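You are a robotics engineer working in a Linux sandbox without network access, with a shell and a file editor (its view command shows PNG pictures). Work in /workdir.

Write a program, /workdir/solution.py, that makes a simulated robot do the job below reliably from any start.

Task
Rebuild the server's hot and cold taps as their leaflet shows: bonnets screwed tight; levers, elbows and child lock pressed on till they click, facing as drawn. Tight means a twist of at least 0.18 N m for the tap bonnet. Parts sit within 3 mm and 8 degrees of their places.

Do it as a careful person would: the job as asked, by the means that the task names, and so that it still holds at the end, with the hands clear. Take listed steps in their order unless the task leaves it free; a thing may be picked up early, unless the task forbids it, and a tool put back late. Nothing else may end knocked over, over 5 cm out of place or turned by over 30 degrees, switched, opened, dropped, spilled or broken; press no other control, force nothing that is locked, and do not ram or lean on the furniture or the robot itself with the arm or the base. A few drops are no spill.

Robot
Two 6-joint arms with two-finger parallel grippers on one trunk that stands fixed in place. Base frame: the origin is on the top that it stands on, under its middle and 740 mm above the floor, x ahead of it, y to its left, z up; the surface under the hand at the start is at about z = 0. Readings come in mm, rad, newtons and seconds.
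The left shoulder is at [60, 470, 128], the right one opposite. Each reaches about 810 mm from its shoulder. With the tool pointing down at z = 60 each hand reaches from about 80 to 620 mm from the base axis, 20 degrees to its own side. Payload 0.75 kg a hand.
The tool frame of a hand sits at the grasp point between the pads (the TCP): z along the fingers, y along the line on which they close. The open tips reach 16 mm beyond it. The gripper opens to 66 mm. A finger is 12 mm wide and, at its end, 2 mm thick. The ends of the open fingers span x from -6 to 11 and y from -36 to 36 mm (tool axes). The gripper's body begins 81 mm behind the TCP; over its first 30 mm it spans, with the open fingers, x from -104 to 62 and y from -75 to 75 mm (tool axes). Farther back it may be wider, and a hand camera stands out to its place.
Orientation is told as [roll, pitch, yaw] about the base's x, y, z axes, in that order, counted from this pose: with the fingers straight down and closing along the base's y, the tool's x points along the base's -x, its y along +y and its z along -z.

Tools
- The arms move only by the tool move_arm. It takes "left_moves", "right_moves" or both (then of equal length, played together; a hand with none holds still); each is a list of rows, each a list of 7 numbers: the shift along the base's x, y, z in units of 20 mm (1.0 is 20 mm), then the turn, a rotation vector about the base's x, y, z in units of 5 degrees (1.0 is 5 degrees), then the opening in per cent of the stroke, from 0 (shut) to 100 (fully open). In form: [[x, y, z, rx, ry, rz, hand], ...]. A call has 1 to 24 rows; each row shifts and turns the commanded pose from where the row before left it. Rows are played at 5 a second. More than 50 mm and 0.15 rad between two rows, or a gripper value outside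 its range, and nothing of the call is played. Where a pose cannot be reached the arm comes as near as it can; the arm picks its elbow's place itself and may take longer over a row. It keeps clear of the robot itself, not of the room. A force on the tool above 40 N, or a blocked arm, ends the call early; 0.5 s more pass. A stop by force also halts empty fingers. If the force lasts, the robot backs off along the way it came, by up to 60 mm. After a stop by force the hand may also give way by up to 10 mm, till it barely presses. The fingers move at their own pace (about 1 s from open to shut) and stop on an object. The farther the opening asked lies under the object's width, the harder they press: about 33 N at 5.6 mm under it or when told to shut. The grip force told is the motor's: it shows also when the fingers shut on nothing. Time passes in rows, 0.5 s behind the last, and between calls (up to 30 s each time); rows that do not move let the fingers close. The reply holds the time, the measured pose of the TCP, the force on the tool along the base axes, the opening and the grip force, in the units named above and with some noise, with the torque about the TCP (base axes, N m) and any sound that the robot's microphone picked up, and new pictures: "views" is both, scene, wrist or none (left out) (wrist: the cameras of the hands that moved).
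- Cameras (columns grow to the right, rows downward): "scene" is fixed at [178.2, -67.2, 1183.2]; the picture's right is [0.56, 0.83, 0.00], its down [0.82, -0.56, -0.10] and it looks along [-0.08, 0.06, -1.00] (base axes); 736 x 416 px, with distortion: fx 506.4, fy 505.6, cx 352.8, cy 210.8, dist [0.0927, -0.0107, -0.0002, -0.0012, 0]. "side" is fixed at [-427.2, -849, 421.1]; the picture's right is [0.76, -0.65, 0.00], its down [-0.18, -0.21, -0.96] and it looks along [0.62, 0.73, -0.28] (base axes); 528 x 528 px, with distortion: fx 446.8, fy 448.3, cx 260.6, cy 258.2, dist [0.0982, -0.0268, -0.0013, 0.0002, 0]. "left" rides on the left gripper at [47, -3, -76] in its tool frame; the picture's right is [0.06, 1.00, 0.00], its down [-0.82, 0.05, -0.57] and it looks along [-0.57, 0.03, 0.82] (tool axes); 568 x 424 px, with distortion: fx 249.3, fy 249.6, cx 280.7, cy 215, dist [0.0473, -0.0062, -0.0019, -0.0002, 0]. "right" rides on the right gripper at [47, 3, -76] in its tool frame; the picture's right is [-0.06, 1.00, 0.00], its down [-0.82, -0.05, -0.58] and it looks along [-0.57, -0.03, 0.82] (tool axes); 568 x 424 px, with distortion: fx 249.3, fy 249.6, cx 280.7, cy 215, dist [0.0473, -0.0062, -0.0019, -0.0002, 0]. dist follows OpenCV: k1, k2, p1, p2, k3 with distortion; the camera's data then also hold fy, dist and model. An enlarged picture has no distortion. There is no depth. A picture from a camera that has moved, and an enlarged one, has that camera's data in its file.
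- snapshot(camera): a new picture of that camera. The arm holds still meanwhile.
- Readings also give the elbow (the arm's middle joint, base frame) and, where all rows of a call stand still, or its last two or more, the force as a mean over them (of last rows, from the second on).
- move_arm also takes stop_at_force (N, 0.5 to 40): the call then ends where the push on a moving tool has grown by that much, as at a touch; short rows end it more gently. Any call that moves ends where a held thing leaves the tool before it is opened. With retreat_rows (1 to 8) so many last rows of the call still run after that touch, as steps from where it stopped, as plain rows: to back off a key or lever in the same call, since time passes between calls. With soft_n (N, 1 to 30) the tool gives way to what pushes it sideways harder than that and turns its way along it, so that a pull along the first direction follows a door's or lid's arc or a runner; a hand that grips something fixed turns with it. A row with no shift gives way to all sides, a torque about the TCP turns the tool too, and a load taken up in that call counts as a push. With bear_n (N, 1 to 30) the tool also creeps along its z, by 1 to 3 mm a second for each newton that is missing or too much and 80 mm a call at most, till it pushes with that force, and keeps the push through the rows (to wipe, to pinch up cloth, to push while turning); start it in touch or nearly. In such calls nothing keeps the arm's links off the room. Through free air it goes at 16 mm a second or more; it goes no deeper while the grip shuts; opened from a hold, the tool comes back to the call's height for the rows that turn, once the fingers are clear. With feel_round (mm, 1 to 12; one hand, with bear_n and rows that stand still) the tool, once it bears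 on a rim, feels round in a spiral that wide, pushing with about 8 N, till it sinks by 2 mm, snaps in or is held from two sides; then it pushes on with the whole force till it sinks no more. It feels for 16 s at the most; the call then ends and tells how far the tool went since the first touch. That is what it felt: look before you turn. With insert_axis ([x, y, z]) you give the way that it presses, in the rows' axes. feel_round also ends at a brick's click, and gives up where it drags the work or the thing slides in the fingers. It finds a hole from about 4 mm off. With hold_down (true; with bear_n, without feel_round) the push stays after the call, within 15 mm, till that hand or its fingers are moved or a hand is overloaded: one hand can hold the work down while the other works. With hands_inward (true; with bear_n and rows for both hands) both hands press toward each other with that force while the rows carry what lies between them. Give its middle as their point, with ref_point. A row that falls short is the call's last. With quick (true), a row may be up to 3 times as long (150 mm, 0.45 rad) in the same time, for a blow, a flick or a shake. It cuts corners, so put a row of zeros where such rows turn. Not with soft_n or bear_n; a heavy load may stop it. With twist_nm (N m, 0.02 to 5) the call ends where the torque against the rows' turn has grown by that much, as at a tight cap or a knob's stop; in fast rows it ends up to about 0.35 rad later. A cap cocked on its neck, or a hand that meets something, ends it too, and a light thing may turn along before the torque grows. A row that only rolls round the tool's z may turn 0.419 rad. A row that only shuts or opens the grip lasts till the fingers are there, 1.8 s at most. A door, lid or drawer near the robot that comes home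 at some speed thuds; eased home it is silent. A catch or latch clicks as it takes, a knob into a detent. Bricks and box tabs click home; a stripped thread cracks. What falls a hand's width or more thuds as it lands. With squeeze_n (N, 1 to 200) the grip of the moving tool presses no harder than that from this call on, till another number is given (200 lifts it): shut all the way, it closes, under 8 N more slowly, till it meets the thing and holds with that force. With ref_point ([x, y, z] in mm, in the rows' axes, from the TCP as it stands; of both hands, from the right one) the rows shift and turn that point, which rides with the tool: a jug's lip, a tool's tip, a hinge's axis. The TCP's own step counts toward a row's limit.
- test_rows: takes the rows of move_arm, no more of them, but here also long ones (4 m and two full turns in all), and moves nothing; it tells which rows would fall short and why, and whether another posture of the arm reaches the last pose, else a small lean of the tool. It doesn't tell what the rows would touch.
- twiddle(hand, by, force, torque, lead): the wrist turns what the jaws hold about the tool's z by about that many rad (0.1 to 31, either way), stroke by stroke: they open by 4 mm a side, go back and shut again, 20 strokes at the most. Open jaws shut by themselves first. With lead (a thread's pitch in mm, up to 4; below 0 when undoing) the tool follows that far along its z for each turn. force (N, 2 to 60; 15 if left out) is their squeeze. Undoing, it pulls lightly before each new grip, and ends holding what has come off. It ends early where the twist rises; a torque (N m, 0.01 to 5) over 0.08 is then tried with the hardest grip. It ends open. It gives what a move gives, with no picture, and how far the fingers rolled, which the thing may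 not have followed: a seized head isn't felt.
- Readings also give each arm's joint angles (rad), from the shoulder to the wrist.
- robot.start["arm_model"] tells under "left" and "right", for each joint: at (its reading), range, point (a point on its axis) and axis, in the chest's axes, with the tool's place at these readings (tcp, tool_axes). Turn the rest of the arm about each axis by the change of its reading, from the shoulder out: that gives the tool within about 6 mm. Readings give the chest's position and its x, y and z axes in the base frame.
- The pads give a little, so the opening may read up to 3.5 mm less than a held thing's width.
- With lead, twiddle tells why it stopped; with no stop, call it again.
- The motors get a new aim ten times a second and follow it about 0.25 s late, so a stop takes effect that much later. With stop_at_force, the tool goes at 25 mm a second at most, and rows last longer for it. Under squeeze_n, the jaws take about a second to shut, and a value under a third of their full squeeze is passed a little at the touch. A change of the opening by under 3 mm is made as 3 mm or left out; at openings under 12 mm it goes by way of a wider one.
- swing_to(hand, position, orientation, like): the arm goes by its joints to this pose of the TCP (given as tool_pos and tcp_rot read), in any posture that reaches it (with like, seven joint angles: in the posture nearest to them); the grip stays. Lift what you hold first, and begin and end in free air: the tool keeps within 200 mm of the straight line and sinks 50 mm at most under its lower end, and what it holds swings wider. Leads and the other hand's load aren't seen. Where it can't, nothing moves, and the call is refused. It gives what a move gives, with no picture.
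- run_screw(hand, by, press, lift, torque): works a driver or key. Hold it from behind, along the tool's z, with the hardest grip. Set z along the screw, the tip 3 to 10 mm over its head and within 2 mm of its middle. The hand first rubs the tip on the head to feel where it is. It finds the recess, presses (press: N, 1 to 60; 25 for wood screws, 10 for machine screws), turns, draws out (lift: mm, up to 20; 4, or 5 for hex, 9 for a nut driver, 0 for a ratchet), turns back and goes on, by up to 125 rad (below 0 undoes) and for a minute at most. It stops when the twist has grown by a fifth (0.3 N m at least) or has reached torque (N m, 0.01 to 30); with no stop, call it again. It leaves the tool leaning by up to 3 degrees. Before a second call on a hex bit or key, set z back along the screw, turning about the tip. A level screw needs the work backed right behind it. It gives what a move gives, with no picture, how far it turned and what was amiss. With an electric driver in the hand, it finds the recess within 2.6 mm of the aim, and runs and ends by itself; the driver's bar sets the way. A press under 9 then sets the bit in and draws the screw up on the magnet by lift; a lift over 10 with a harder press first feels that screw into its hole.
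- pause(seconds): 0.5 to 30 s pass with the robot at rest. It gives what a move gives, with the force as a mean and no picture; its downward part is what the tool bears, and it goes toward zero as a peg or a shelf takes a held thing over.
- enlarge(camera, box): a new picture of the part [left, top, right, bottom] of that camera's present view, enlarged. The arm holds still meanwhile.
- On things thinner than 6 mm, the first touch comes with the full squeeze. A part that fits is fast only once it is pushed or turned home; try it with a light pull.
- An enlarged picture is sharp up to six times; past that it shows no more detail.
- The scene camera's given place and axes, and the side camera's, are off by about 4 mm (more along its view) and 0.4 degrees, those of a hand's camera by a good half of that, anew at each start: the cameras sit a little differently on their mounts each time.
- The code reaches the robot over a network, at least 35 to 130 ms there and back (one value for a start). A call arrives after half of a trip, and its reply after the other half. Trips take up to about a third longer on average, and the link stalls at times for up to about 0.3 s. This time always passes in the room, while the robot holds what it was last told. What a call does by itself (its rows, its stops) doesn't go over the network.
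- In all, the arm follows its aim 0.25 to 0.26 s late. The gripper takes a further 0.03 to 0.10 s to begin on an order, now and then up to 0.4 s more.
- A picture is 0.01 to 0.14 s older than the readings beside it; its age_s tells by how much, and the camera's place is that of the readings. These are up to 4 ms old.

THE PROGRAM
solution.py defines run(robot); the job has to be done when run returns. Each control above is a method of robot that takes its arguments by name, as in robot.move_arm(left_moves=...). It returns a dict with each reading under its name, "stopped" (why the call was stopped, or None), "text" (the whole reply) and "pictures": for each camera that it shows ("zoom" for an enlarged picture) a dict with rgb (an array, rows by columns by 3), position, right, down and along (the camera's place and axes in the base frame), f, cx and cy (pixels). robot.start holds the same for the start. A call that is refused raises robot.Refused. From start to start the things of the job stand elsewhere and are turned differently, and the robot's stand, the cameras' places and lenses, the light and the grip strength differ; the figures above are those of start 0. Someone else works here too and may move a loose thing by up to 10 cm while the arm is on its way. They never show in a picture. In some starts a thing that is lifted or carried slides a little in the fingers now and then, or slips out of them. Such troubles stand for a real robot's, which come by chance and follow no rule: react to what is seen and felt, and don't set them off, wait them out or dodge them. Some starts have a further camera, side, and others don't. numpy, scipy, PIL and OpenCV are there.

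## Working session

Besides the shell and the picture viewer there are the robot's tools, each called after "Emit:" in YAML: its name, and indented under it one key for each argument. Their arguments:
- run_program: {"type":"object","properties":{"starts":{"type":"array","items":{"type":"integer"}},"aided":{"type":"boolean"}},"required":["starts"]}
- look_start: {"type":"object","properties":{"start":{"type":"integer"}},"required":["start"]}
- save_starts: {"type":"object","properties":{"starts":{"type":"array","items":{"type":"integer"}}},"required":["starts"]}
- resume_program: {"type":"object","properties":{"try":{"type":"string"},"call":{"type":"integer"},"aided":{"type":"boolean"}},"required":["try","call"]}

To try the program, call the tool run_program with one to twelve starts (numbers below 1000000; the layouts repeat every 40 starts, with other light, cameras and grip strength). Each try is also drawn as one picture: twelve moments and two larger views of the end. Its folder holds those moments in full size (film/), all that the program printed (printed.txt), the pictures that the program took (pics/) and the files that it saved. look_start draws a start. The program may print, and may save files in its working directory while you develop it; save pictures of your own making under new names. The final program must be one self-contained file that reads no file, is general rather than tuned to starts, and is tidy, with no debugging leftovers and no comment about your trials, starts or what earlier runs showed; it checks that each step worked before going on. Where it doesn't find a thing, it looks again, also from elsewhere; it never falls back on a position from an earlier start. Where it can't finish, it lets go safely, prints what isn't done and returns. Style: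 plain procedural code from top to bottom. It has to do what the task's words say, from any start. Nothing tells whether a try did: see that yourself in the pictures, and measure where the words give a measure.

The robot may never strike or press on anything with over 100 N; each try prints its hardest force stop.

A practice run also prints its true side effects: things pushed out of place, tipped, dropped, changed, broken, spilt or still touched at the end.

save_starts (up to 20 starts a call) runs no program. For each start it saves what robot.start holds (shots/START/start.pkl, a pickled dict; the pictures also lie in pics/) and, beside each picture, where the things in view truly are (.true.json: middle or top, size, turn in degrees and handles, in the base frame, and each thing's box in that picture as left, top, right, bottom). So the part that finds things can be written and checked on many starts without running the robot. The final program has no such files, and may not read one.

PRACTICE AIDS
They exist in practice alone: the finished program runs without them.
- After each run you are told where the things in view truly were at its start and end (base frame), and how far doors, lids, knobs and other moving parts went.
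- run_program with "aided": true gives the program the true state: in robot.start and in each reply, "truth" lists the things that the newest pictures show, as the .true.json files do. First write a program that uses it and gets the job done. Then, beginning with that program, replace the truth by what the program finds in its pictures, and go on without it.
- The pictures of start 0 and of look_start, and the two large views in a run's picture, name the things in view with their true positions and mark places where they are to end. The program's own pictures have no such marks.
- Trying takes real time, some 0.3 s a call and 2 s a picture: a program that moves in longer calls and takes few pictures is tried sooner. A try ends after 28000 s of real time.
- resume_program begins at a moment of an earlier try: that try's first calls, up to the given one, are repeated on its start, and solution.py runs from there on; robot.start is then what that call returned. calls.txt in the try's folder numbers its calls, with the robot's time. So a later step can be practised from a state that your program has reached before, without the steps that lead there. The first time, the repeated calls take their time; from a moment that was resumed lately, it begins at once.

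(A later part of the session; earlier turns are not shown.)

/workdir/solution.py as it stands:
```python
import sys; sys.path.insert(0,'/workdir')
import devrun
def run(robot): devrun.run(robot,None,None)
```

```bash
cd /workdir && cat src/k_*.py src/l_*.py; cat devrun.py sol.sh build.py
```

```text
# --------------------------------------------------------------------------------- fastening

STIFFNESS = np.array([43, 265, 227, 10, 37, 10.4])
THREAD_PITCH = 2.0
ROLL_RANGE = 140.0


def inspect(job, arm, part, side, height):
    """Fits a part on a tap anew, if need be from a second side. Tells whether it was seen."""
    point, finds = seat_of(job, part.kind, side, max(KINDS[part.kind].seat + 10, 78))[:3, 3], []
    for anew in (False, True):
        if max([found.quality for found in finds], default=0) < 0.6 and go_look(job, arm, point, 65, anew):
            view = hand_view(job, arm, round_about(point, 45 if KINDS[part.kind].round else 60))
            finds.append(find_on_tap(job, view, part, side, height))
    found = max(finds, key=lambda found: found.quality, default=None)
    if found is None or found.quality < (0.6 if KINDS[part.kind].grey else 0.45):
        return False
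    part.pose, part.quality = found.pose, found.quality
    return True


def find_on_tap(job, view, part, side, height):
    """The best fit of a part on a tap: upright near some height, or else perched at any slant."""
    spec, shape = KINDS[part.kind], SHAPES[part.kind]
    turn = 0 if spec.round else turn_of(job, part)
    others = imagined(job, [other for other in job.things if other is not part])
    expected = seat_of(job, part.kind, side, height, turn)
    shift = unit_shift(others, view, apply(expected, middle_of(shape)), placed(shape, expected))
    view.pose = inv(shift) @ view.pose
    screens = placed(UNIT, job.unit) + fitted_pieces(others)
    poses = [seat_of(job, part.kind, side, height + up, turn + more) for up in (0, -1, 1)
             for more in ((0,) if spec.round else range(-40, 41, 8))]
    spread = (0.4, 0.4, 2, 1.5, 1.5, 1) if spec.round else (1, 1, 2, 3, 3, 5)
    if part.kind == "spring":
        return locate(view, shape, poses, 1.5, 0.6, (1, 1, 1, 4, 4, 1), screens, keep=3)
    found = locate(view, shape, poses, 0, 0.6, spread, screens, keep=3)
    if colour_share(view, part.kind, found.pose, screens) > 0.6 and (
            colour_outside(view, part.kind, found.pose) < 0.1):
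        found.quality = max(found.quality, 0.7)
    if found.quality < 0.7:
        top, tilts, reach = (spec.mouth, (10, 25, 40, 60), 9) if part.kind != "ring" else (82, (14, 29), 3)
        poses = [seat_of(job, part.kind, side, top - down, turn)
                 @ swing(middle_of(shape), tilt * np.array([np.cos(a), np.sin(a), 0]))
                 for down in (0, 6) for tilt in tilts for a in np.radians(range(0, 360, 30))]
        perched = locate(view, shape, poses, reach, 0.7, PERCHED, screens, keep=6)
        if perched.quality > max(found.quality + 0.04 + reach / 100, 0.55):
            found = perched
    if colour_share(view, part.kind, found.pose, screens) < 0.4:
        found.quality -= 0.28
    return found


def sits(job, part, side, rise):
    """Whether a part is on its tap's axis, at most by some height over its seat."""
    off = inv(seat_of(job, part.kind, side)) @ part.pose
    return norm(off[:2, 3]) < 3 and off[2, 3] < rise and angle_between(off[:3, 2], [0, 0, 1]) < 9


def turn_of(job, part):
    return heading((inv(job.unit) @ part.pose)[:3, 0])


def rise_of(job, part):
    """How far a part on a tap stands over its seat."""
    return (inv(job.unit) @ part.pose)[2, 3] - KINDS[part.kind].seat


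def over(arm, point, roll, in_tool=PINCH):
    """The tool on a point, as upright as the arm's reach allows."""
    for lean in range(0, 30, 2):
        if joints_for(arm, pointing(arm, point + [0, 0, 25], lean, 0, in_tool))[2] > 0.45:
            break
    return pointing(arm, point, lean, roll, in_tool)


def come_down_on(job, arm, part, height, roll, opening, in_tool=PINCH):
    """Brings the tool to some height on a fitted part's axis. Returns that point, or None."""
    point = seat_of(job, part.kind, part.side)[:3, 3] + [0, 0, height]
    top = max(heights_of(SHAPES[part.kind], part.pose)[1], 108 * (part.kind == "bonnet"))
    above = np.array([0, 0, top + 14 - point[2]])
    take_turn(job, arm)
    if not travel(job, arm, joints_for(arm, over(arm, point + above, roll, in_tool)), opening):
        return None
    point = apply(unit_shift(job, hand_view(job, arm, round_about(point, 60)), point), point)
    goal = over(arm, point, roll, in_tool)
    for rise in (min(above[2], 18) / 2, 0):
        glide(job, arm, lifted(goal, rise), 5)
    if settle(job, arm, goal):
        return point
    withdraw(job, arm)
    return None


def twist(job, arm, point, first, last, sink=0.0):
    """Rolls the tool about the upright through a point. Returns by how much the wrist then lags."""
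    count = int(abs(last - first) / 7.5) + 1
    poses = [over(arm, point - [0, 0, sink * share], first + (last - first) * share)
             for share in np.arange(1, count + 1) / count]
    path = joints_for(arm, np.array(poses))
    follow(job, arm, path, free=False)
    return path[-1, 5] - arm.q[5]


def screw_down(job, part):
    """Runs a bonnet down with a light grip, then tightens it in small steps with a hard one."""
    arm = nearest_arm(job, part.pose[:3, 3])
    for _ in range(10):
        rise = rise_of(job, part)
        free_turn = min((rise - 0.6) / THREAD_PITCH * 360, 2 * ROLL_RANGE)
        point = come_down_on(job, arm, part, rise + 10.5, ROLL_RANGE, 46)
        if point is None:
            continue
        tight = False
        if free_turn > 40:
            shut(job, arm, 12)
            twist(job, arm, point, ROLL_RANGE, ROLL_RANGE - free_turn, free_turn / 360 * THREAD_PITCH)
        else:
            shut(job, arm, 200)
            roll, lag = ROLL_RANGE, 0.0
            while not tight and roll > -ROLL_RANGE:
                step = 5 if lag < 0.015 else 1.5
                lag = twist(job, arm, point, roll, roll - step)
                roll, tight = roll - step, lag > 0.04
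                point = point - [0, 0, step / 360 * THREAD_PITCH]
        set_grip(job, arm, 46)
        withdraw(job, arm)
        if not inspect(job, arm, part, part.side, KINDS["bonnet"].seat + rise - 1):
            return False
        if tight:
            return rise_of(job, part) < 1.5
    return False


def push_ring_down(job, arm, part):
    """Pushes a ring that sticks on the tap's neck down to its seat, with a finger on either side."""
    roll = (heading(part.pose[:3, 2]) - heading(part.pose[:3, 3] - arm.shoulder)) % 180 - 90
    height = heights_of(SHAPES["ring"], part.pose)[1] + 2 - KINDS["ring"].seat
    point = come_down_on(job, arm, part, height, roll, 31, TIP)
    if point is not None:
        start = over(arm, point, roll, TIP)
        stir_down(job, arm, start, lifted(start, 7 - height), 1.0)
        withdraw(job, arm, 40)


def level_ring(job, arm, part):
    """Takes a ring that hangs askew on the rim lightly by its sides, and eases it over the rim."""
    low = unit(part.pose[:3, 2] * [1, 1, 0])
    axis, tilt = np.cross([0, 0, 1], low), angle_between(part.pose[:3, 2], [0, 0, 1])
    roll = (heading(low) - heading(part.pose[:3, 3] - arm.shoulder) + 90) % 180 - 90
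    middle, seat = place_of(part), seat_of(job, "ring", part.side)[:3, 3]
    point = come_down_on(job, arm, part, middle[2] - seat[2], roll, 44, PINCH - [0, 0, 1.5])
    if point is None:
        return
    upright, off_axis = over(arm, point, roll, PINCH - [0, 0, 1.5]), (middle - seat) @ low

    def holding(aside, height, slope):
        return (frame(aside * low + [0, 0, height - middle[2]])
                @ swing(point, (slope - tilt / 2) * axis) @ upright)

    glide(job, arm, holding(off_axis, middle[2], tilt), 2)
    settle(job, arm, holding(off_axis, middle[2], tilt))
    set_grip(job, arm, 35.4, squeeze_n=200)
    stages = [arm.pose, holding(-0.3, RIM_Z + 0.8, 9), holding(-0.6, RIM_Z - 2.5, 0), holding(0, 73, 0)]
    path = np.vstack([straight(a, b, 1.0, 2.0) for a, b in zip(stages, stages[1:])])
    follow(job, arm, joints_for(arm, path), free=False)
    set_grip(job, arm, 44)
    withdraw(job, arm, 45)


def seat_ring(job, part):
    arm = nearest_arm(job, part.pose[:3, 3])
    for attempt in range(8):
        if sits(job, part, part.side, 2):
            return True
        askew = angle_between(part.pose[:3, 2], [0, 0, 1]) > (19 if attempt % 2 == 0 else 12)
        (level_ring if askew else push_ring_down)(job, arm, part)
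        if not inspect(job, arm, part, part.side, KINDS["ring"].seat):
            return False
    return sits(job, part, part.side, 3)


def align(job, part):
    """Turns a lever or an elbow on its post till it faces as drawn."""
    spec, arm = KINDS[part.kind], nearest_arm(job, part.pose[:3, 3])
    way = spec.holds[0]
    for _ in range(4):
        turn = turn_of(job, part)
        if abs(turn) < 2.5:
            return True
        last = heading(job.unit[:3, 0]) - heading(part.pose[:3, 3] - arm.shoulder)
        last = min(last + np.arange(-360, 361, 180), key=lambda roll: abs(roll + 0.6 * turn))
        first, last = last + turn, np.clip(last, -160, 160)
        height = rise_of(job, part) + way.frames[0][2, 3]
        point = come_down_on(job, arm, part, height, first, way.width + 12)
        if point is not None:
            shut(job, arm, min(spec.squeeze, 10))
            twist(job, arm, point, first, last)
            set_grip(job, arm, way.width + 12)
            withdraw(job, arm)
            part.pose = part.pose @ frame(degrees=(0, 0, last - first))
        if not inspect(job, arm, part, part.side, spec.seat + 1):
            return False
    return abs(turn_of(job, part)) < 6


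def press(job, part):
    """Pushes on a part, harder each time, till it clicks."""
    arm, (height, opening) = nearest_arm(job, part.pose[:3, 3]), KINDS[part.kind].top
    point = come_down_on(job, arm, part, height + 4, 0, opening, TIP)
    if point is None:
        return False
    clicks = job.clicks
    touching = glide(job, arm, over(arm, point - [0, 0, 6], 0, TIP), 1.5, free=False)
    orders = joints_for(arm, arm.order)
    nudged = tool_pose(arm, arm.q + 1e-4 * np.eye(6)) @ np.r_[TIP, 1]
    per_newton = (apply(arm.pose, TIP)[2] - nudged[:, 2]) / 0.1 / STIFFNESS
    for force in (20, 30, 38, 46):
        if touching and job.clicks == clicks:
            shares = np.array([0.4, 0.7, 0.9, 1, 1, 1, 1, 1, 1, 0.5, 0])[:, None]
            touching = play(job, arm, tool_pose(arm, orders + shares * force * per_newton))
    withdraw(job, arm, 25)
    return job.clicks > clicks


def fasten(job, part):
    if part.kind == "bonnet":
        return screw_down(job, part)
    if part.kind == "ring":
        return seat_ring(job, part)
    if KINDS[part.kind].top is None:
        return True
    spec, arm = KINDS[part.kind], nearest_arm(job, part.pose[:3, 3])
    for _ in range(3):
        clicked = (spec.round or align(job, part)) and press(job, part)
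        inspect(job, arm, part, part.side, spec.seat + 1 - clicked)
        if clicked:
            return spec.round or abs(turn_of(job, part)) < 8
    return False


# ----------------------------------------------------------------------------------- the job

def note_on_tap(job, arm, part, side):
    """Looks how a part has come to lie on a tap: in its place, perched there, or not at all."""
    spec = KINDS[part.kind]
    rise = 6 if part.kind == "bonnet" else 1 if spec.top else 0
    if not inspect(job, arm, part, side, spec.seat + rise):
        job.dropped.add(part.kind)
        return
    job.things.append(part)
    if sits(job, part, side, rise + 4.5) or part.kind == "ring":
        part.side, part.doubt = side, 0.5
    else:
        part.spread, part.near, part.quality = PERCHED, True, 1.5


def install(job, name):
    """Fits and fastens the parts of one kind. Tells whether all of them are home."""
    searches, fastened = 0, []
    for _ in range(40):
        for part in job.things:
            if part.kind == name and part.side and part.side not in fastened:
                if not fasten(job, part):
                    print(f"The {name} could not be fastened.")
                    return False
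                fastened.append(part.side)
        if not wanted(job, name):
            return True
        if loose(job, name):
            plan = choose_plan(job, name)
            unsure = [plan.part, plan.target.hooked] if plan else likeliest(job, name)
            unsure = [part for part in unsure if part and not part.near]
            if unsure:
                look_closer(job, unsure[0], plan and plan.arm)
            elif plan is None:
                print(f"No grip reaches the {name}.")
                return False
            elif move_part(job, plan) and plan.target.side:
                note_on_tap(job, plan.arm, plan.part, plan.target.side)
        elif searches < 4:
            searches += 1
            for side in wanted(job, name):
                note_on_tap(job, job.arms[searches % 2], thing(name, seat_of(job, name, side)), side)
            if missing(job, [name]):
                search(job, [name], searches > 1)
        else:
            break
    print(f"The {name} was not found, or it would not go into its place.")
    return False


def prepare(job):
    """Measures cameras and arms, and finds the things."""
    for arm in job.arms:
        measure_mount(arm, make_view(job.robot.start["pictures"][arm.hand]))
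        renew_order(job, arm)
        drawn, parked = drawn_in(arm, arm.q[0]), drawn_in(arm, 0.3 * arm.side)
        follow(job, arm, np.vstack([joint_line(arm, arm.q, drawn), joint_line(arm, drawn, parked)]))
    if not (find_fixtures(job) and calibrate(job)):
        print("The tap unit was not found.")
        return False
    for arm in job.arms:
        park(job, arm)
    job.scene = align_scene(job)
    for everywhere in (False, True):
        if missing(job, KINDS):
            search(job, list(KINDS), everywhere)
    return True


def run(robot):
    job = Record(robot=robot, arms=[make_arm(robot.start, hand) for hand in HANDS], unit=None,
                 things=[], scene=None, scene_shift=np.eye(4), dropped=set(), found_empty=[],
                 failed_grips=[], clicks=0)
    take_readings(job, robot.start)
    to_do = list(KINDS)
    if prepare(job):
        while to_do and install(job, to_do[0]):
            to_do.pop(0)
    for arm in job.arms:
        park(job, arm)
    print("Not done: " + ", ".join(to_do) if to_do else "Both taps are rebuilt.")
"""dev only: runs main.run with event logging"""
import sys; sys.path.insert(0,'/workdir')
import harness as H, numpy as np, pickle, os, traceback, time, shutil, importlib.util
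from harness import P
NAMES={'cup':'valve cup','stem':'valve stem','spring':'valve spring','ring':'sealing ring','bonnet':'tap bonnet','elbow':'inlet elbow','red lever':'red tap lever','blue lever':'blue tap lever','lock':'child lock button'}
LOOKS=45
def r1(v): return np.round(np.asarray(v,float),1).tolist()
def r0(v): return np.round(np.asarray(v,float)).astype(int).tolist()
def instrument(M,d='.',save=True):
    os.makedirs(d+'/fits',exist_ok=True); S=H.STATE; last={}; HELD=open(d+'/held.pkl','wb')
    def wrap(name,after=None,before=None):
        f=getattr(M,name,None)
        if f is None: return
        def g(*a,**k):
            b=before(*a,**k) if before else None
            r=f(*a,**k)
            if after:
                try: after(r,b,*a,**k)
                except Exception as e: P('logerr',name,repr(e))
            return r
        setattr(M,name,g)
    def pic(view,shape,pose,screens=()):
        S['k']+=1
        if save: H.cv2.imwrite(d+'/fits/%03d.jpg'%S['k'],H.draw(M,view,shape,pose,screens,step=2),[H.cv2.IMWRITE_JPEG_QUALITY,85])
        return 'pic%d'%S['k']
    def TT(kind,near):
        t=H.truth(NAMES[kind],near)[:1]
        return 'TRUE %s z%s yaw%d tilt%d'%(r0(t[0]['centre'][:2]),r0(t[0]['foot_top_z']),t[0]['yaw'],t[0]['tilt']) if t else ''
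    def desc(p): return '%s%s q%.2f%s%s'%(p.kind,r0(M.place_of(p)),p.quality,'' if p.pose[2,2]>.95 else ' up%.1f'%p.pose[2,2],'n' if p.near else '')
    wrap('hand_view',lambda r,b,*a,**k:last.update(view=r))
    wrap('locate',lambda r,b,*a,**k:last.update(loc=r))
    wrap('fit',lambda r,b,*a,**k:last.update(fit=r,q=max(last.get('q',0),r.quality)))
    wrap('colour_share',lambda r,b,*a,**k:last.update(col=r))
    wrap('calibrate',lambda r,b,job:P('CALIB',r,r1(job.unit[:3,3]),[r1(np.degrees(a.offsets)) for a in job.arms]))
    wrap('search',lambda r,b,job,names,*a:P('SEARCHED',names if len(names)==1 else 'all','missing',M.missing(job,names),[desc(p) for p in job.things if p.side is None and (p.quality<.7 if len(names)>1 else p.kind in names)]))
    wrap('look_closer',lambda r,b,job,part,arm=None:P(' closer',desc(part),'->',[desc(p) for p in M.loose(job,part.kind)],pic(last['view'],M.SHAPES[part.kind],min(M.loose(job,part.kind)+[part],key=lambda p:M.norm(M.place_of(p)-M.place_of(part))+20*(p is part)).pose)))
    wrap('move_part',lambda r,b,job,plan:r or P('MOVE FAILED'),lambda job,plan:P('==',desc(plan.part),'side',plan.target.side,plan.arm.hand,'cost %.1f %.1f'%(plan.cost,plan.way.cost),'sort',r0(plan.way.sort),'q',r1(M.joints_for(plan.arm,plan.part.pose@plan.way.grip))))
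    wrap('look_at_part',lambda r,b,job,arm,part,*a:P('  look',r,'q%.2f col%.2f'%(last['loc'].quality,last.get('col',0)),'d',r1(M.place_of(part)-b),pic(last['view'],M.SHAPES[part.kind],last['loc'].pose)),lambda job,arm,part,*a:M.place_of(part))
    wrap('close_on',lambda r,b,job,plan:P('  grip w%.1f f%.1f'%(plan.arm.width,job.reply[plan.arm.hand+'_gripper_force']),'miss',r1(M.miss(plan.arm,plan.start))))
    def lih(r,b,job,plan,*a):
        arm=plan.arm; A=M.frame(M.PINCH); dd=M.six_of(M.inv(A)@plan.held@M.inv(b)@A); pose=arm.pose@plan.held
        v=last['view']; pickle.dump(dict(n=S['n'],kind=plan.part.kind,way=plan.way,pose=arm.pose,width=arm.width,before=b,after=plan.held,ok=bool(r),png=H.cv2.imencode('.png',v.rgb)[1],mask=H.cv2.imencode('.png',v.mask)[1],f=v.f,centre=v.centre,cam=v.pose),HELD); HELD.flush()
        P('  held' if r else '  NOT HELD','q%.2f w%.1f'%(last['q'],arm.width),'d',r1(dd[:3]),r0(np.degrees(dd[3:])),pic(last['view'],M.held_shape(arm,plan),pose),'' if r else TT(plan.part.kind,pose[:3,3]))
    wrap('look_in_hand',lih,lambda job,plan,*a:(last.update(q=0),plan.held)[1])
    wrap('unit_shift',lambda r,b,job,view,point,*a:last.update(us='us q%.2f %s'%(last['fit'].quality,r1(M.apply(r,point)-point))))
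    wrap('stir_down',lambda r,b,job,arm,start,goal,*a:P('  lowered',r,last.get('us'),'from',b[0],'to',r1(M.apply(arm.pose,M.PINCH)-M.apply(goal,M.PINCH)),'dF',r0(np.array(job.reply[arm.hand+'_ft_force'])-b[1]),'w%.1f'%arm.width,'lean',int(M.angle_between(goal[:3,2],[0,0,-1]))),lambda job,arm,start,*a:(r1(M.apply(arm.pose,M.PINCH)-M.apply(start,M.PINCH)),np.array(job.reply[arm.hand+'_ft_force'])))
    def ins(r,b,job,arm,part,side,*a):
        o=M.inv(M.seat_of(job,part.kind,side))@part.pose
        P('  INSPECT',part.kind,side,r,'q%.2f col%.2f'%(part.quality,last.get('col',0)),r1(o[:3,3]),'tilt%d turn%d'%(M.angle_between(o[:3,2],[0,0,1]),M.heading(o[:3,0])),last.get('us'),pic(last['view'],M.SHAPES[part.kind],part.pose,M.placed(M.UNIT,job.unit)),TT(part.kind,part.pose[:3,3]))
    wrap('inspect',ins)
    wrap('come_down_on',lambda r,b,job,arm,part,h,roll,*a:P('  down on',part.kind,arm.hand,'h%.1f roll%d'%(h,roll),r is not None,last.get('us')))
    def tw(r,b,job,arm,point,first,lastr,*a):
        if abs(first-lastr)>6 or r>.012: P('   twist %d..%d lag %.3f w%.1f'%(first,lastr,r,arm.width),job.reply[arm.hand+'_torque'],r1(M.apply(arm.pose,M.PINCH)-point))
    wrap('twist',tw)
    wrap('set_grip',lambda r,b,job,arm,o,**k:abs(o-35.4)<.5 and k and P('  light grip w%.1f f%.1f'%(arm.width,job.reply[arm.hand+'_gripper_force'])))
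    wrap('settle',lambda r,b,job,arm,goal,*a:a==(0.45,0.9) and P('  ring at',r1(M.apply(arm.pose,M.PINCH)-M.apply(goal,M.PINCH)),'lean',int(M.angle_between(goal[:3,2],[0,0,-1])),'w%.1f'%arm.width,last.get('us')))
    def pl(r,b,job,arm,*a,**k):
        if last.get('pressing'): P('    play',r,'tipz %.1f'%M.apply(arm.pose,M.TIP)[2],job.reply[arm.hand+'_ft_force']) if len(a[0])==11 else None
    wrap('play',pl)
    wrap('press',lambda r,b,job,part:(last.update(pressing=0),P('  PRESSED',part.kind,r)),lambda *a:last.update(pressing=1))
    wrap('screw_down',lambda r,b,job,part:P('  SCREWED',r))
    wrap('put_back',None,lambda job,plan:P('PUT BACK',plan.part.kind))
    wrap('put_down',lambda r,b,job,plan,goal:P('  put down',r0(goal[:3,3]),TT(plan.part.kind,goal[:3,3])))
    def guard(job,arm,point,distance,*a):
        last['far']=last.get('far',0)+(distance==150)
        if last['far']>LOOKS: raise RuntimeError('dev: search too long')
    wrap('go_look',None,guard)
    wrap('hook_out',lambda r,b,job,plan,goal:P('HOOKED',r0(M.place_of(plan.target.hooked)),TT('spring',M.place_of(plan.target.hooked))),lambda job,plan,goal:P('  hook at',r1(M.place_of(plan.target.hooked)),'tilt%d'%M.angle_between(goal[:3,2],[0,0,1]),TT('spring',M.place_of(plan.target.hooked))))
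    wrap('settle',lambda r,b,job,arm,goal,*a:r or P('  settle failed',r1(M.miss(arm,goal)),r1(arm.q),job.reply[arm.hand+'_ft_force']))
    def ck(job,name):
        rb=job.robot; job.robot=None; pickle.dump((job,S['n']),open(d+'/ck_%s.pkl'%name.replace(' ',''),'wb')); job.robot=rb; P('STEP',name,'cpu %d'%time.process_time())
    wrap('install',lambda r,b,job,name:r or P('INSTALL FAILED',name),ck)
def load_main(path):
    spec=importlib.util.spec_from_file_location('M',path); M=importlib.util.module_from_spec(spec); spec.loader.exec_module(M); return M
def finish(M,job,name,stop=None):
    todo=list(M.KINDS); todo=todo[todo.index(name):todo.index(stop) if stop else None]
    while todo and M.install(job,todo[0]): todo.pop(0)
    for arm in job.arms: M.park(job,arm)
    print('left',todo)
def run(robot,resume=None,stop=None):
    shutil.copy('/workdir/main.py','main_used.py'); M=load_main('main_used.py')
    robot=H.Proxy(robot); instrument(M)
    try:
        if resume and len(resume)==3:
            job,n=pickle.load(open('/workdir/runs/%s/at_%d.pkl'%(resume[0],resume[2]),'rb')); job.robot=robot; H.STATE['n']=n
            if os.path.exists('/workdir/hook.py'): exec(open('/workdir/hook.py').read(),dict(M=M,job=job,P=P,np=np))
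            finish(M,job,resume[1],stop)
        elif resume:
            job,n=pickle.load(open('/workdir/runs/%s/ck_%s.pkl'%(resume[0],resume[1].replace(' ','')),'rb')); job.robot=robot; [setattr(t,'spread',getattr(t,'spread',M.RESTING)) for t in job.things]; job.failed_grips=[]; H.STATE['n']=n; finish(M,job,resume[1],stop)
        else:
            if stop:
                inst=M.install
                def upto(job,name):
                    if name==stop:
                        rb=job.robot; job.robot=None; pickle.dump((job,H.STATE['n']),open('ck_%s.pkl'%name.replace(' ',''),'wb')); job.robot=rb; P('STEP',name,'cpu 0'); return False
                    return inst(job,name)
                M.install=upto
            M.run(robot)
    except Exception:
        e=traceback.format_exc(); P('DEV ABORT' if 'dev: ' in e[-60:] else e); print(e[-40:] if 'dev: ' in e[-60:] else e[-400:])
    P('END cpu %d'%time.process_time())
#!/bin/bash
printf "import sys; sys.path.insert(0,'/workdir')\nimport devrun\ndef run(robot): devrun.run(robot,$1,$2)\n" > /workdir/solution.py
import glob,sys
def build(out='/workdir/main.py'):
    open(out,'w').write(''.join(open(f).read() for f in sorted(glob.glob('/workdir/src/[a-z]_*.py'))).rstrip()+'\n')
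if __name__=='__main__': build(*sys.argv[1:])
```

```bash
cd /workdir && cp good_043.py solution.py && cmp main.py solution.py && echo same; cat harness.py | head -80; cat lo.sh
```

```text
same
"""dev only: logging proxy + monkeypatches"""
import sys,os,pickle,time,traceback,json
os.environ.setdefault('OMP_NUM_THREADS','1'); os.environ.setdefault('OPENBLAS_NUM_THREADS','1')
import numpy as np, cv2
cv2.setNumThreads(1)
np.set_printoptions(precision=2,suppress=True,linewidth=220)
OUT=None; STATE=dict(n=0,k=0,t=0,truth=None,dir='.')
def P(*a):
    print('%6.1f #%d'%(STATE['t'],STATE['n']),*a,file=OUT,flush=True)
def extra(r): return [l for l in r['text'].split('\n') if l and not l.startswith(('stops so far','left_','right_','chest','time','left joints','right joints'))]
def strip(r):
    e=dict(r); e['pictures']={c:{k:v for k,v in p.items() if k!='rgb'} for c,p in r.get('pictures',{}).items()}; return e
class Proxy:
    def __init__(s,robot):
        global OUT
        s._r=robot; s.start=robot.start; s.Refused=robot.Refused; OUT=open('out.txt','w'); s._f=open('calls.pkl','wb')
        STATE['truth']=robot.start.get('truth'); pickle.dump(('start',{},robot.start),s._f)
    def __getattr__(s,name):
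        def call(**kw):
            STATE['n']+=1
            try: r=getattr(s._r,name)(**kw)
            except s.Refused as e:
                P('REFUSED',name,e); pickle.dump((name,kw,str(e)),s._f); s._f.flush(); STATE['n']-=0; raise
            e=strip(r)
            for c,p in r.get('pictures',{}).items(): e['pictures'][c]['png']=cv2.imencode('.png',p['rgb'],[cv2.IMWRITE_PNG_COMPRESSION,1])[1].tobytes()
            pickle.dump((name,kw,e),s._f); s._f.flush()
            STATE['t']=r.get('time',STATE['t'])
            if r.get('truth'): STATE['truth']=r['truth']
            if name not in('enlarge','snapshot'):
                x=extra(r)
                if x or r.get('stopped'): P('  <%s>'%name,{k:v for k,v in kw.items() if 'moves' not in k and k not in('like','position','orientation')},' | '.join(x).replace('; the commanded pose is now the measured one',' [cmd=meas]').replace('(the readings are from after the stop)',''))
            return r
        return call
def read_calls(d):
    f=open(d+'/calls.pkl','rb')
    while True:
        try: yield pickle.load(f)
        except EOFError: return
def unpng(r):
    for p in r.get('pictures',{}).values():
        if 'png' in p: p['rgb']=cv2.imdecode(np.frombuffer(p['png'],np.uint8),1)
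    return r
class Diverged(BaseException): pass
class Replay:
    class Refused(Exception): pass
    def __init__(s,d,out=sys.stdout):
        global OUT
        OUT=out; s._it=read_calls(d); s.start=next(s._it)[2]; STATE['truth']=s.start.get('truth')
    def __getattr__(s,name):
        def call(**kw):
            STATE['n']+=1
            try: n,k,r=next(s._it)
            except StopIteration: raise Diverged('end')
            if n!=name: raise Diverged(f"call {STATE['n']}: {name} vs logged {n}")
            if isinstance(r,str): raise s.Refused(r)
            STATE['t']=r.get('time',STATE['t'])
            if r.get('truth'): STATE['truth']=r['truth']
            return unpng(r)
        return call
def draw(M,view,shape,pose,screens=(),col=(0,255,0),im=None,step=1.5):
    if im is None:
        im=np.ascontiguousarray(view.rgb[:,:,::-1]); m=cv2.morphologyEx(view.mask,cv2.MORPH_GRADIENT,np.ones((2,2),np.uint8)); im[m>0]=(255,120,0)
    pts,_=M.outline(view,shape,pose,step,screens)
    for x,y in M.pixels(view,M.apply(pose,pts)): cv2.circle(im,(int(x*8),int(y*8)),6,col,-1,cv2.LINE_AA,3)
    return im
def instrument(M,save=True):
    fit=M.fit; os.makedirs(STATE['dir']+'/fits',exist_ok=True)
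    def fit2(view,shape,pose,about,spread,*a,**k):
        f=fit(view,shape,pose,about,spread,*a,**k)
        name=next((n for n,s in M.SHAPES.items() if len(s)==len(shape) and s[0].half is shape[0].__dict__.get('half')),'unit' if shape is M.UNIT else 'other')
        if STATE.get('quiet'): return f
        d=M.six_of(np.linalg.inv(about)@f.pose@np.linalg.inv(pose)@about); STATE['k']+=1
        P('  fit%d'%STATE['k'],name,'q%.2f'%f.quality,'n',f.count,'d',d[:3].round(1),np.degrees(d[3:]).round(1),'at',f.pose[:3,3].round(1))
        if save: cv2.imwrite(STATE['dir']+'/fits/%03d.jpg'%STATE['k'],draw(M,view,shape,f.pose,k.get('screens',())),[cv2.IMWRITE_JPEG_QUALITY,88])
        return f
    M.fit=fit2
def truth(name,near=None):
    t=[t for t in STATE['truth'] or [] if name in t['name']]
    if near is not None: t.sort(key=lambda t:np.linalg.norm(np.array(t['centre'])-near))
    return t
#!/bin/bash
# compact log view: lo.sh RUN [from] [to]
sed -e 's/^ *//' -e 's/, /,/g' -e 's/\.0\([],]\)/\1/g' -e 's/<move_arm> {} //' runs/$1/out.txt | awk -v a=${2:-0} -v b=${3:-99999} '{n=substr($2,2)+0; if(n>=a&&n<=b){$1="";print}}' | cut -c2-${W:-190}
```

Emit:
run_program:
  starts: [1021,1023]
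  aided: false

```text
start 1021: the program ran to its end; ended at 1218 s after 787 calls; force stops 0; side effects: none; picture: runs/044_start1021/film.png
truly, at the start (base frame, mm): valve cup middle [389.0, 228.0, 10.0], turned 2.0 degrees; valve stem middle [101.0, 41.0, 26.0], turned 169.0 degrees; valve spring middle [77.0, 263.0, 8.0], turned -114.0 degrees; sealing ring middle [279.0, 311.0, 21.0], turned -90.0 degrees; valve cup middle [257.0, -374.0, 10.0], turned -143.0 degrees; valve stem middle [296.0, -256.0, 34.0], turned -143.0 degrees; valve spring middle [198.0, -320.0, 8.0], turned -13.0 degrees; sealing ring middle [326.0, -309.0, 21.0], turned -80.0 degrees; tap bonnet middle [232.0, 142.0, 12.0], turned 95.0 degrees; red tap lever middle [134.0, -91.0, 13.0], turned 128.0 degrees; inlet elbow middle [147.0, 104.0, 8.0], turned -63.0 degrees; tap bonnet middle [191.0, -188.0, 12.0], turned 69.0 degrees; blue tap lever middle [174.0, 260.0, 10.0], turned 65.0 degrees; inlet elbow middle [-14.0, -141.0, 8.0], turned -144.0 degrees; child lock button middle [58.0, -238.0, 7.0], turned 175.0 degrees; tap leaflet middle [529.0, -61.0, 133.0], turned -84.0 degrees
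truly, at the end (base frame, mm): valve cup middle [242.0, 38.0, 60.0], turned -30.0 degrees; valve stem middle [242.0, 38.0, 82.0], turned -138.0 degrees; valve spring middle [241.0, 37.0, 81.0], turned -85.0 degrees; sealing ring middle [243.0, 38.0, 69.0], turned -110.0 degrees; valve cup middle [242.0, -58.0, 60.0], turned -105.0 degrees; valve stem middle [242.0, -58.0, 82.0], turned -133.0 degrees; valve spring middle [241.0, -58.0, 81.0], turned -2.0 degrees; sealing ring middle [241.0, -58.0, 69.0], turned -30.0 degrees; tap bonnet middle [242.0, 38.0, 83.0], turned 65.0 degrees; red tap lever middle [222.0, 38.0, 108.0], turned -91.0 degrees; inlet elbow middle [314.0, 38.0, 78.0], turned -91.0 degrees; tap bonnet middle [242.0, -58.0, 83.0], turned 58.0 degrees; blue tap lever middle [221.0, -58.0, 104.0], turned -91.0 degrees; inlet elbow middle [314.0, -58.0, 78.0], turned -90.0 degrees; child lock button middle [242.0, 38.0, 121.0], turned 150.0 degrees; tap parts block middle [279.0, 263.0, 10.0], turned -90.0 degrees
Both taps are rebuilt.

start 1023: the program ran to its end; ended at 1342 s after 856 calls; force stops 0; side effects: none; picture: runs/044_start1023/film.png
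truly, at the start (base frame, mm): valve cup middle [384.0, 266.0, 10.0], turned -131.0 degrees; valve stem middle [275.0, -39.0, 30.0], turned 97.0 degrees; valve spring middle [143.0, 157.0, 8.0], turned -159.0 degrees; sealing ring middle [303.0, 339.0, 21.0], turned -85.0 degrees; valve cup middle [144.0, -344.0, 10.0], turned 57.0 degrees; valve stem middle [157.0, 119.0, 26.0], turned -68.0 degrees; valve spring middle [142.0, -247.0, 8.0], turned 130.0 degrees; sealing ring middle [245.0, -263.0, 21.0], turned -74.0 degrees; tap bonnet middle [362.0, 432.0, 12.0], turned 143.0 degrees; red tap lever middle [90.0, 144.0, 13.0], turned -160.0 degrees; inlet elbow middle [278.0, 472.0, 8.0], turned -164.0 degrees; tap bonnet middle [87.0, 8.0, 12.0], turned 102.0 degrees; blue tap lever middle [223.0, 236.0, 10.0], turned -146.0 degrees; inlet elbow middle [369.0, -329.0, 8.0], turned -11.0 degrees; child lock button middle [171.0, -27.0, 7.0], turned 31.0 degrees; tap parts block middle [232.0, -217.0, 10.0], turned -74.0 degrees
truly, at the end (base frame, mm): valve cup middle [242.0, 89.0, 60.0], turned -137.0 degrees; valve stem middle [242.0, -8.0, 82.0], turned 144.0 degrees; valve spring middle [242.0, 90.0, 81.0], turned -151.0 degrees; sealing ring middle [242.0, 88.0, 69.0], turned -115.0 degrees; valve cup middle [242.0, -8.0, 60.0], turned 75.0 degrees; valve stem middle [242.0, 88.0, 82.0], turned -49.0 degrees; valve spring middle [241.0, -8.0, 81.0], turned 145.0 degrees; sealing ring middle [241.0, -8.0, 69.0], turned -46.0 degrees; tap bonnet middle [242.0, -8.0, 83.0], turned 53.0 degrees; red tap lever middle [221.0, 88.0, 108.0], turned -90.0 degrees; inlet elbow middle [314.0, 88.0, 78.0], turned -92.0 degrees; tap bonnet middle [242.0, 88.0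, 83.0], turned 18.0 degrees; blue tap lever middle [222.0, -7.0, 104.0], turned -93.0 degrees; inlet elbow middle [314.0, -8.0, 78.0], turned -90.0 degrees; child lock button middle [242.0, 88.0, 121.0], turned 64.0 degrees; tap parts block middle [308.0, 292.0, 10.0], turned -85.0 degrees
Both taps are rebuilt.
```

View /workdir/runs/044_start1023/film.png

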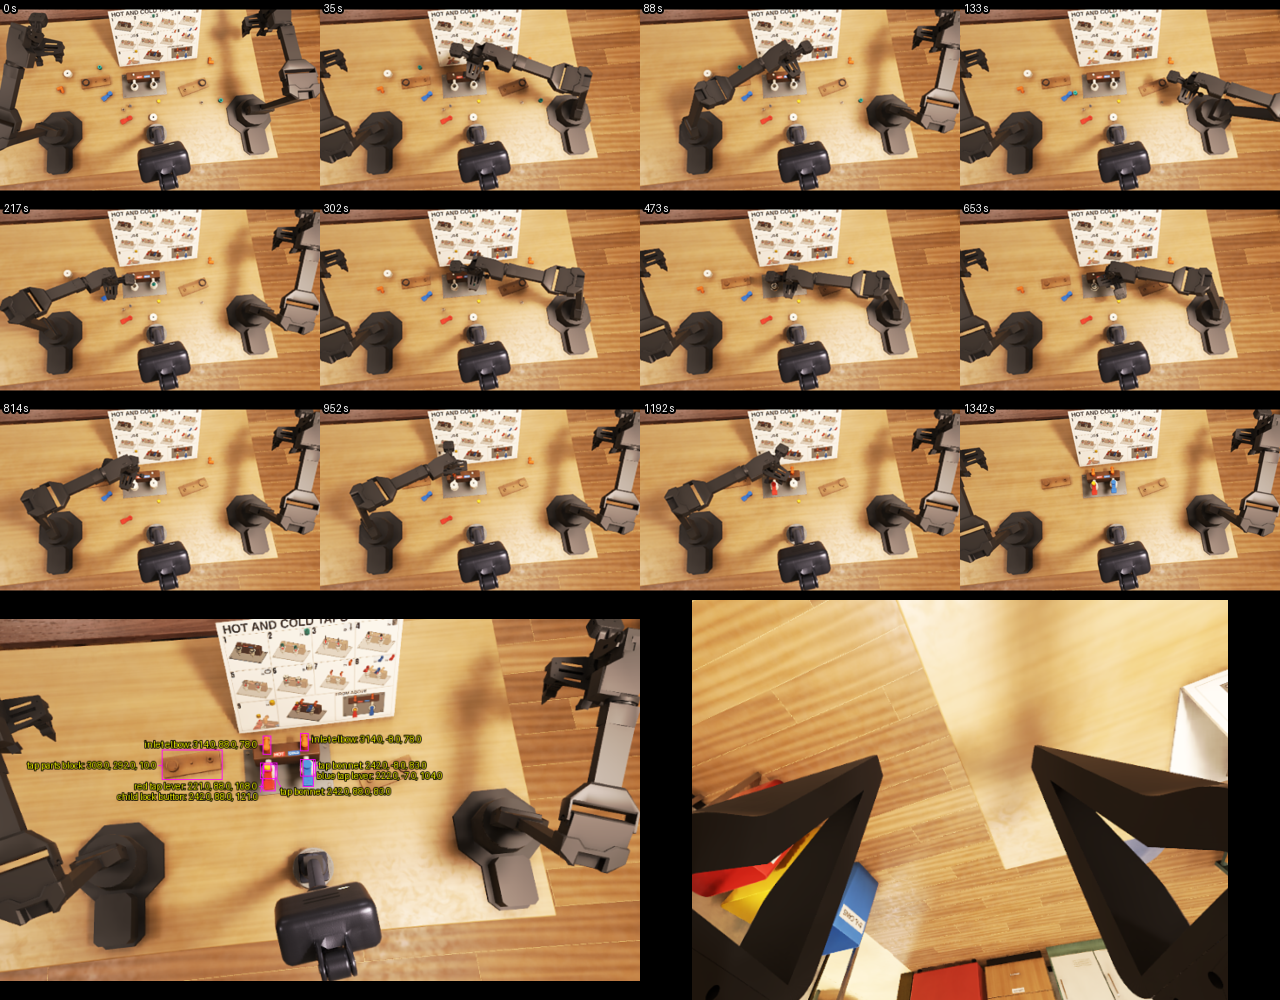

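```bash
cd /workdir; ls runs/044_start1023 | head; du -sh runs; df -h . | tail -1
```

```text
calls.txt
film
film.png
pics
printed.txt
solution.py
13G	runs
/dev/vda        252G   16G   66G  20% /
```

```bash
cd /workdir
cat low.py; python low.py 042 043 | cut -c1-200 | head -80
```

```text
import glob,re,sys,numpy as np
R={}
for f in sorted(sum([glob.glob('runs/%s*/out.txt'%p) for p in sys.argv[1:]],[])):
    L=open(f).read().split('\n')
    for i,l in enumerate(L):
        m=re.search(r'#(\d+) +lowered (\w+) .*from (\[.*?\]) to (\[.*?\]) dF (\[.*?\]) w(\S+) lean (\d+)',l)
        if m:
            n=next((x for x in L[i:] if 'INSPECT' in x),None)
            if not n: continue
            k=re.search(r'INSPECT (.*?) -?1 (\w+) q\S+ col\S+ (\[.*?\]) tilt(\d+)',n); z=eval(k.group(3))[2]; kind=k.group(1)
            good=k.group(2)=='True' and int(k.group(4))<9 and z<(10 if kind=='bonnet' else 4.5)
            R.setdefault(kind,[]).append((good,f[5:-8],m.group(1),eval(m.group(3)),eval(m.group(4)),eval(m.group(5)),int(m.group(7)),z,int(k.group(4))))
for k,v in R.items():
    g=[x for x in v if x[0]]; z=np.array([x[4][2] for x in g]); xy=np.array([np.hypot(*x[4][:2]) for x in g])
    print(k,len(g),'end z',np.percentile(z,[0,10,50,90,100]).round(1),'xy',np.percentile(xy,[50,90,100]).round(1),'from z',np.percentile([x[3][2] for x in g],[0,50,90,100]).round(1))
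    for x in v:
        if not x[0]: print('   BAD',*x[1:])
cup 36 end z [-3.8 -1.8  0.   1.7  5.3] xy [0.7 1.3 2.4] from z [-1.5 -0.1  0.9  1.8]
   BAD 042_start1022 62 [0.3, 0.3, -1.4] [-0.4, -0.1, -1.4] [5, 10, 3] 7 21.7 0
   BAD 042_start1022 90 [0.1, -0.1, 1.1] [0.9, 0.3, 0.8] [10, 20, 8] 8 32.6 37
   BAD 043_start1018 66 [-0.2, -0.0, 0.2] [0.1, -0.4, 4.3] [4, -5, 9] 9 26.8 11
stem 36 end z [-4.9 -3.9 -0.7  1.6  2.3] xy [0.7 1.4 2.1] from z [-1.3 -0.1  0.6  1.2]
spring 35 end z [-2.7 -1.1  0.6  1.5  3. ] xy [0.8 1.6 2.2] from z [-1.6 -0.3  1.   1.2]
   BAD 042_start1005 219 [0.2, -0.3, 1.0] [0.4, 0.2, -0.1] [2, -4, 5] 13 32.1 58
   BAD 043_start1016 204 [-0.3, 0.1, -0.9] [1.3, 0.7, 3.3] [-4, -13, 5] 2 20.9 0
   BAD 043_start1026 232 [0.2, 0.0, 1.4] [1.8, -2.8, 7.8] [2, 0, 4] 45 24.8 0
bonnet 36 end z [-1.8 -1.5 -0.   2.9  6.9] xy [0.6 1.4 2.6] from z [-1.4 -0.1  0.8  1.5]
elbow 34 end z [-2.4 -1.4  0.4  6.6  7.9] xy [0.7 1.2 1.7] from z [-1.4 -0.4  1.1  1.5]
   BAD 042_start1010 654 [1.8, -0.5, 2.1] [-0.3, 0.9, -9.0] [1, -4, -8] 11 -6.8 0
   BAD 043_start1009 535 [0.4, 0.1, 0.1] [0.8, -1.1, 5.1] [3, -12, 14] 7 5.9 17
   BAD 043_start1009 560 [0.0, 0.2, 0.3] [2.1, -0.1, 3.5] [7, -15, 12] 7 5.3 14
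   BAD 043_start1015 714 [-1.6, 0.8, 0.4] [2.2, -1.0, 8.1] [-8, 12, 8] 1 4.7 3
   BAD 043_start1018 617 [-0.0, -0.2, 0.1] [0.1, -0.4, 5.9] [2, -2, 15] 6 6.3 14
red lever 17 end z [-3.5 -2.4 -0.2  2.1  5.2] xy [0.8 1.7 2.7] from z [-1.8  0.1  3.4  6.9]
blue lever 17 end z [-3.7 -1.3 -0.4  3.   4.8] xy [0.8 1.2 3.5] from z [-1.4 -0.2  0.4  0.6]
lock 17 end z [-2.6 -2.1  0.1  2.5  2.9] xy [0.5 1.4 2.2] from z [-3.1 -0.1  1.1  1.3]
ring 1 end z [-1.4 -1.4 -1.4 -1.4 -1.4] xy [1.4 1.4 1.4] from z [-0.3 -0.3 -0.3 -0.3]
```

```bash
cd /workdir && cat rp.py rs.py; for r in 043_start1039 043_start1026 043_start1011; do echo $r; W=200 ./lo.sh $r | grep -n -E "closer spring|SEARCHED" | head -12; done
```

```text
"""dev: replay a run offline with main.py (or its own main) and stop at a call; gives M, job, last view"""
import sys,pickle,numpy as np,harness as H,devrun
def state(run,call,own=True,fn=None):
    d='/workdir/runs/'+run; M=devrun.load_main(d+'/main_used.py' if own else '/workdir/main.py')
    rb=H.Replay(d,open('/dev/null','w')); H.STATE['n']=0; box={}
    R=M.Record
    tr=M.take_readings
    def t(job,r): box['job']=job; return tr(job,r)
    M.take_readings=t
    hv=M.hand_view
    class Stop(BaseException): pass
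    views={}
    def h(job,arm,*a):
        v=hv(job,arm,*a); views[H.STATE['n']]=(pickle.dumps(v),arm.hand)
        if H.STATE['n']>=call: raise Stop
        return v
    M.hand_view=h
    try: M.run(rb)
    except Stop: pass
    job=box['job']; job.robot=None
    return job,{k:(pickle.loads(v[0]),v[1]) for k,v in list(views.items())[-3:]}
if __name__=='__main__':
    run,call=sys.argv[1],int(sys.argv[2]); pickle.dump(state(run,call),open('/workdir/tmp/st_%s_%d.pkl'%(run,call),'wb'))
"""dev: replay a run's search, printing what is missing after each scan"""
import sys,pickle,numpy as np,harness as H,devrun,cv2
run=sys.argv[1]; d='/workdir/runs/'+run; M=devrun.load_main(d+'/main_used.py')
rb=H.Replay(d,open('/dev/null','w')); sc=M.scan; last=[None]
def scan(job,view):
    v=pickle.dumps(view); sc(job,view)
    m=M.missing(job,M.KINDS); c=M.on_plane(view,np.array(view.size)/2,0)
    print(H.STATE['n'],devrun.r0(c[:2]),m if m!=last[0] else '',flush=True); last[0]=m
    im=H.draw(M,view,M.UNIT,job.unit,step=50); cv2.imwrite('tmp/scan_%d.jpg'%H.STATE['n'],im)
    rbt=job.robot; job.robot=None; pickle.dump((job,v),open('tmp/scan_%d.pkl'%H.STATE['n'],'wb')); job.robot=rbt
    global J; J=job
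M.scan=scan
try: M.run(rb)
except H.Diverged as e: print(e)
print([(p.kind,devrun.r0(M.place_of(p)),round(p.quality,2)) for p in J.things])
043_start1039
2:#48 SEARCHED all missing [] ['block[299,264,9] q0.61']
47:#160 closer spring[140,141,7] q0.79 -> ['spring[247,-121,7] q0.82','spring[136,138,7] q0.93n'] pic30
57:#188 closer spring[247,-121,7] q0.82 -> [] pic37
59:#210 closer spring[-128,232,7] q0.53 -> ['spring[305,211,15] q0.51','spring[247,-121,7] q0.50'] pic39
60:#256 SEARCHED ['spring'] missing [] ['spring[245,-120,7] q0.70n']
043_start1026
2:#42 closer spring[429,-134,15] q0.65 -> ['spring[489,13,7] q0.63','spring[296,91,7] q0.61','spring[449,274,15] q0.52'] pic1
3:#46 closer spring[489,13,7] q0.63 -> ['spring[296,91,7] q0.61','spring[449,274,15] q0.52'] pic2
4:#72 SEARCHED all missing [] ['block[417,-186,8] q0.68','block[463,319,8] q0.69']
63:#213 closer spring[40,120,7] q1.00 up0.0 -> ['spring[39,124,7] q0.82 up-0.0n'] pic40
74:#260 SEARCHED ['spring'] missing [] ['spring[265,-71,7] q0.67']
75:#263 closer spring[265,-71,7] q0.67 -> [] pic48
77:#284 closer spring[449,274,15] q0.53 -> ['spring[265,-71,7] q0.50','spring[429,-134,15] q0.50','spring[489,13,7] q0.50'] pic50
78:#305 SEARCHED ['spring'] missing [] ['spring[262,-75,7] q0.70 up0.0n']
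043_start1011
2:#38 SEARCHED all missing [] ['block[434,161,9] q0.69']
47:#140 closer spring[264,-116,7] q0.92 -> ['spring[395,-206,7] q0.90'] pic30
48:#142 closer spring[395,-206,7] q0.90 -> ['spring[396,-206,7] q0.87n'] pic31
59:#183 closer spring[287,-518,7] q0.52 -> ['spring[264,-116,7] q0.50'] pic39
60:#210 SEARCHED ['spring'] missing [] ['spring[263,-115,7] q0.70n']
```

```bash
cd /workdir && (timeout 500 python rp.py 043_start1039 188 & timeout 500 python rp.py 043_start1026 263; wait; timeout 300 python rp.py 043_start1011 140) 2>&1 | tail -3; ls -la tmp/st_043*
```

```text
-rw-r--r-- 1 agent agent 31600876 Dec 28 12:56 tmp/st_043_start1011_140.pkl
-rw-r--r-- 1 agent agent 31129628 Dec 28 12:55 tmp/st_043_start1026_263.pkl
-rw-r--r-- 1 agent agent 31255464 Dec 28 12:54 tmp/st_043_start1039_188.pkl
```

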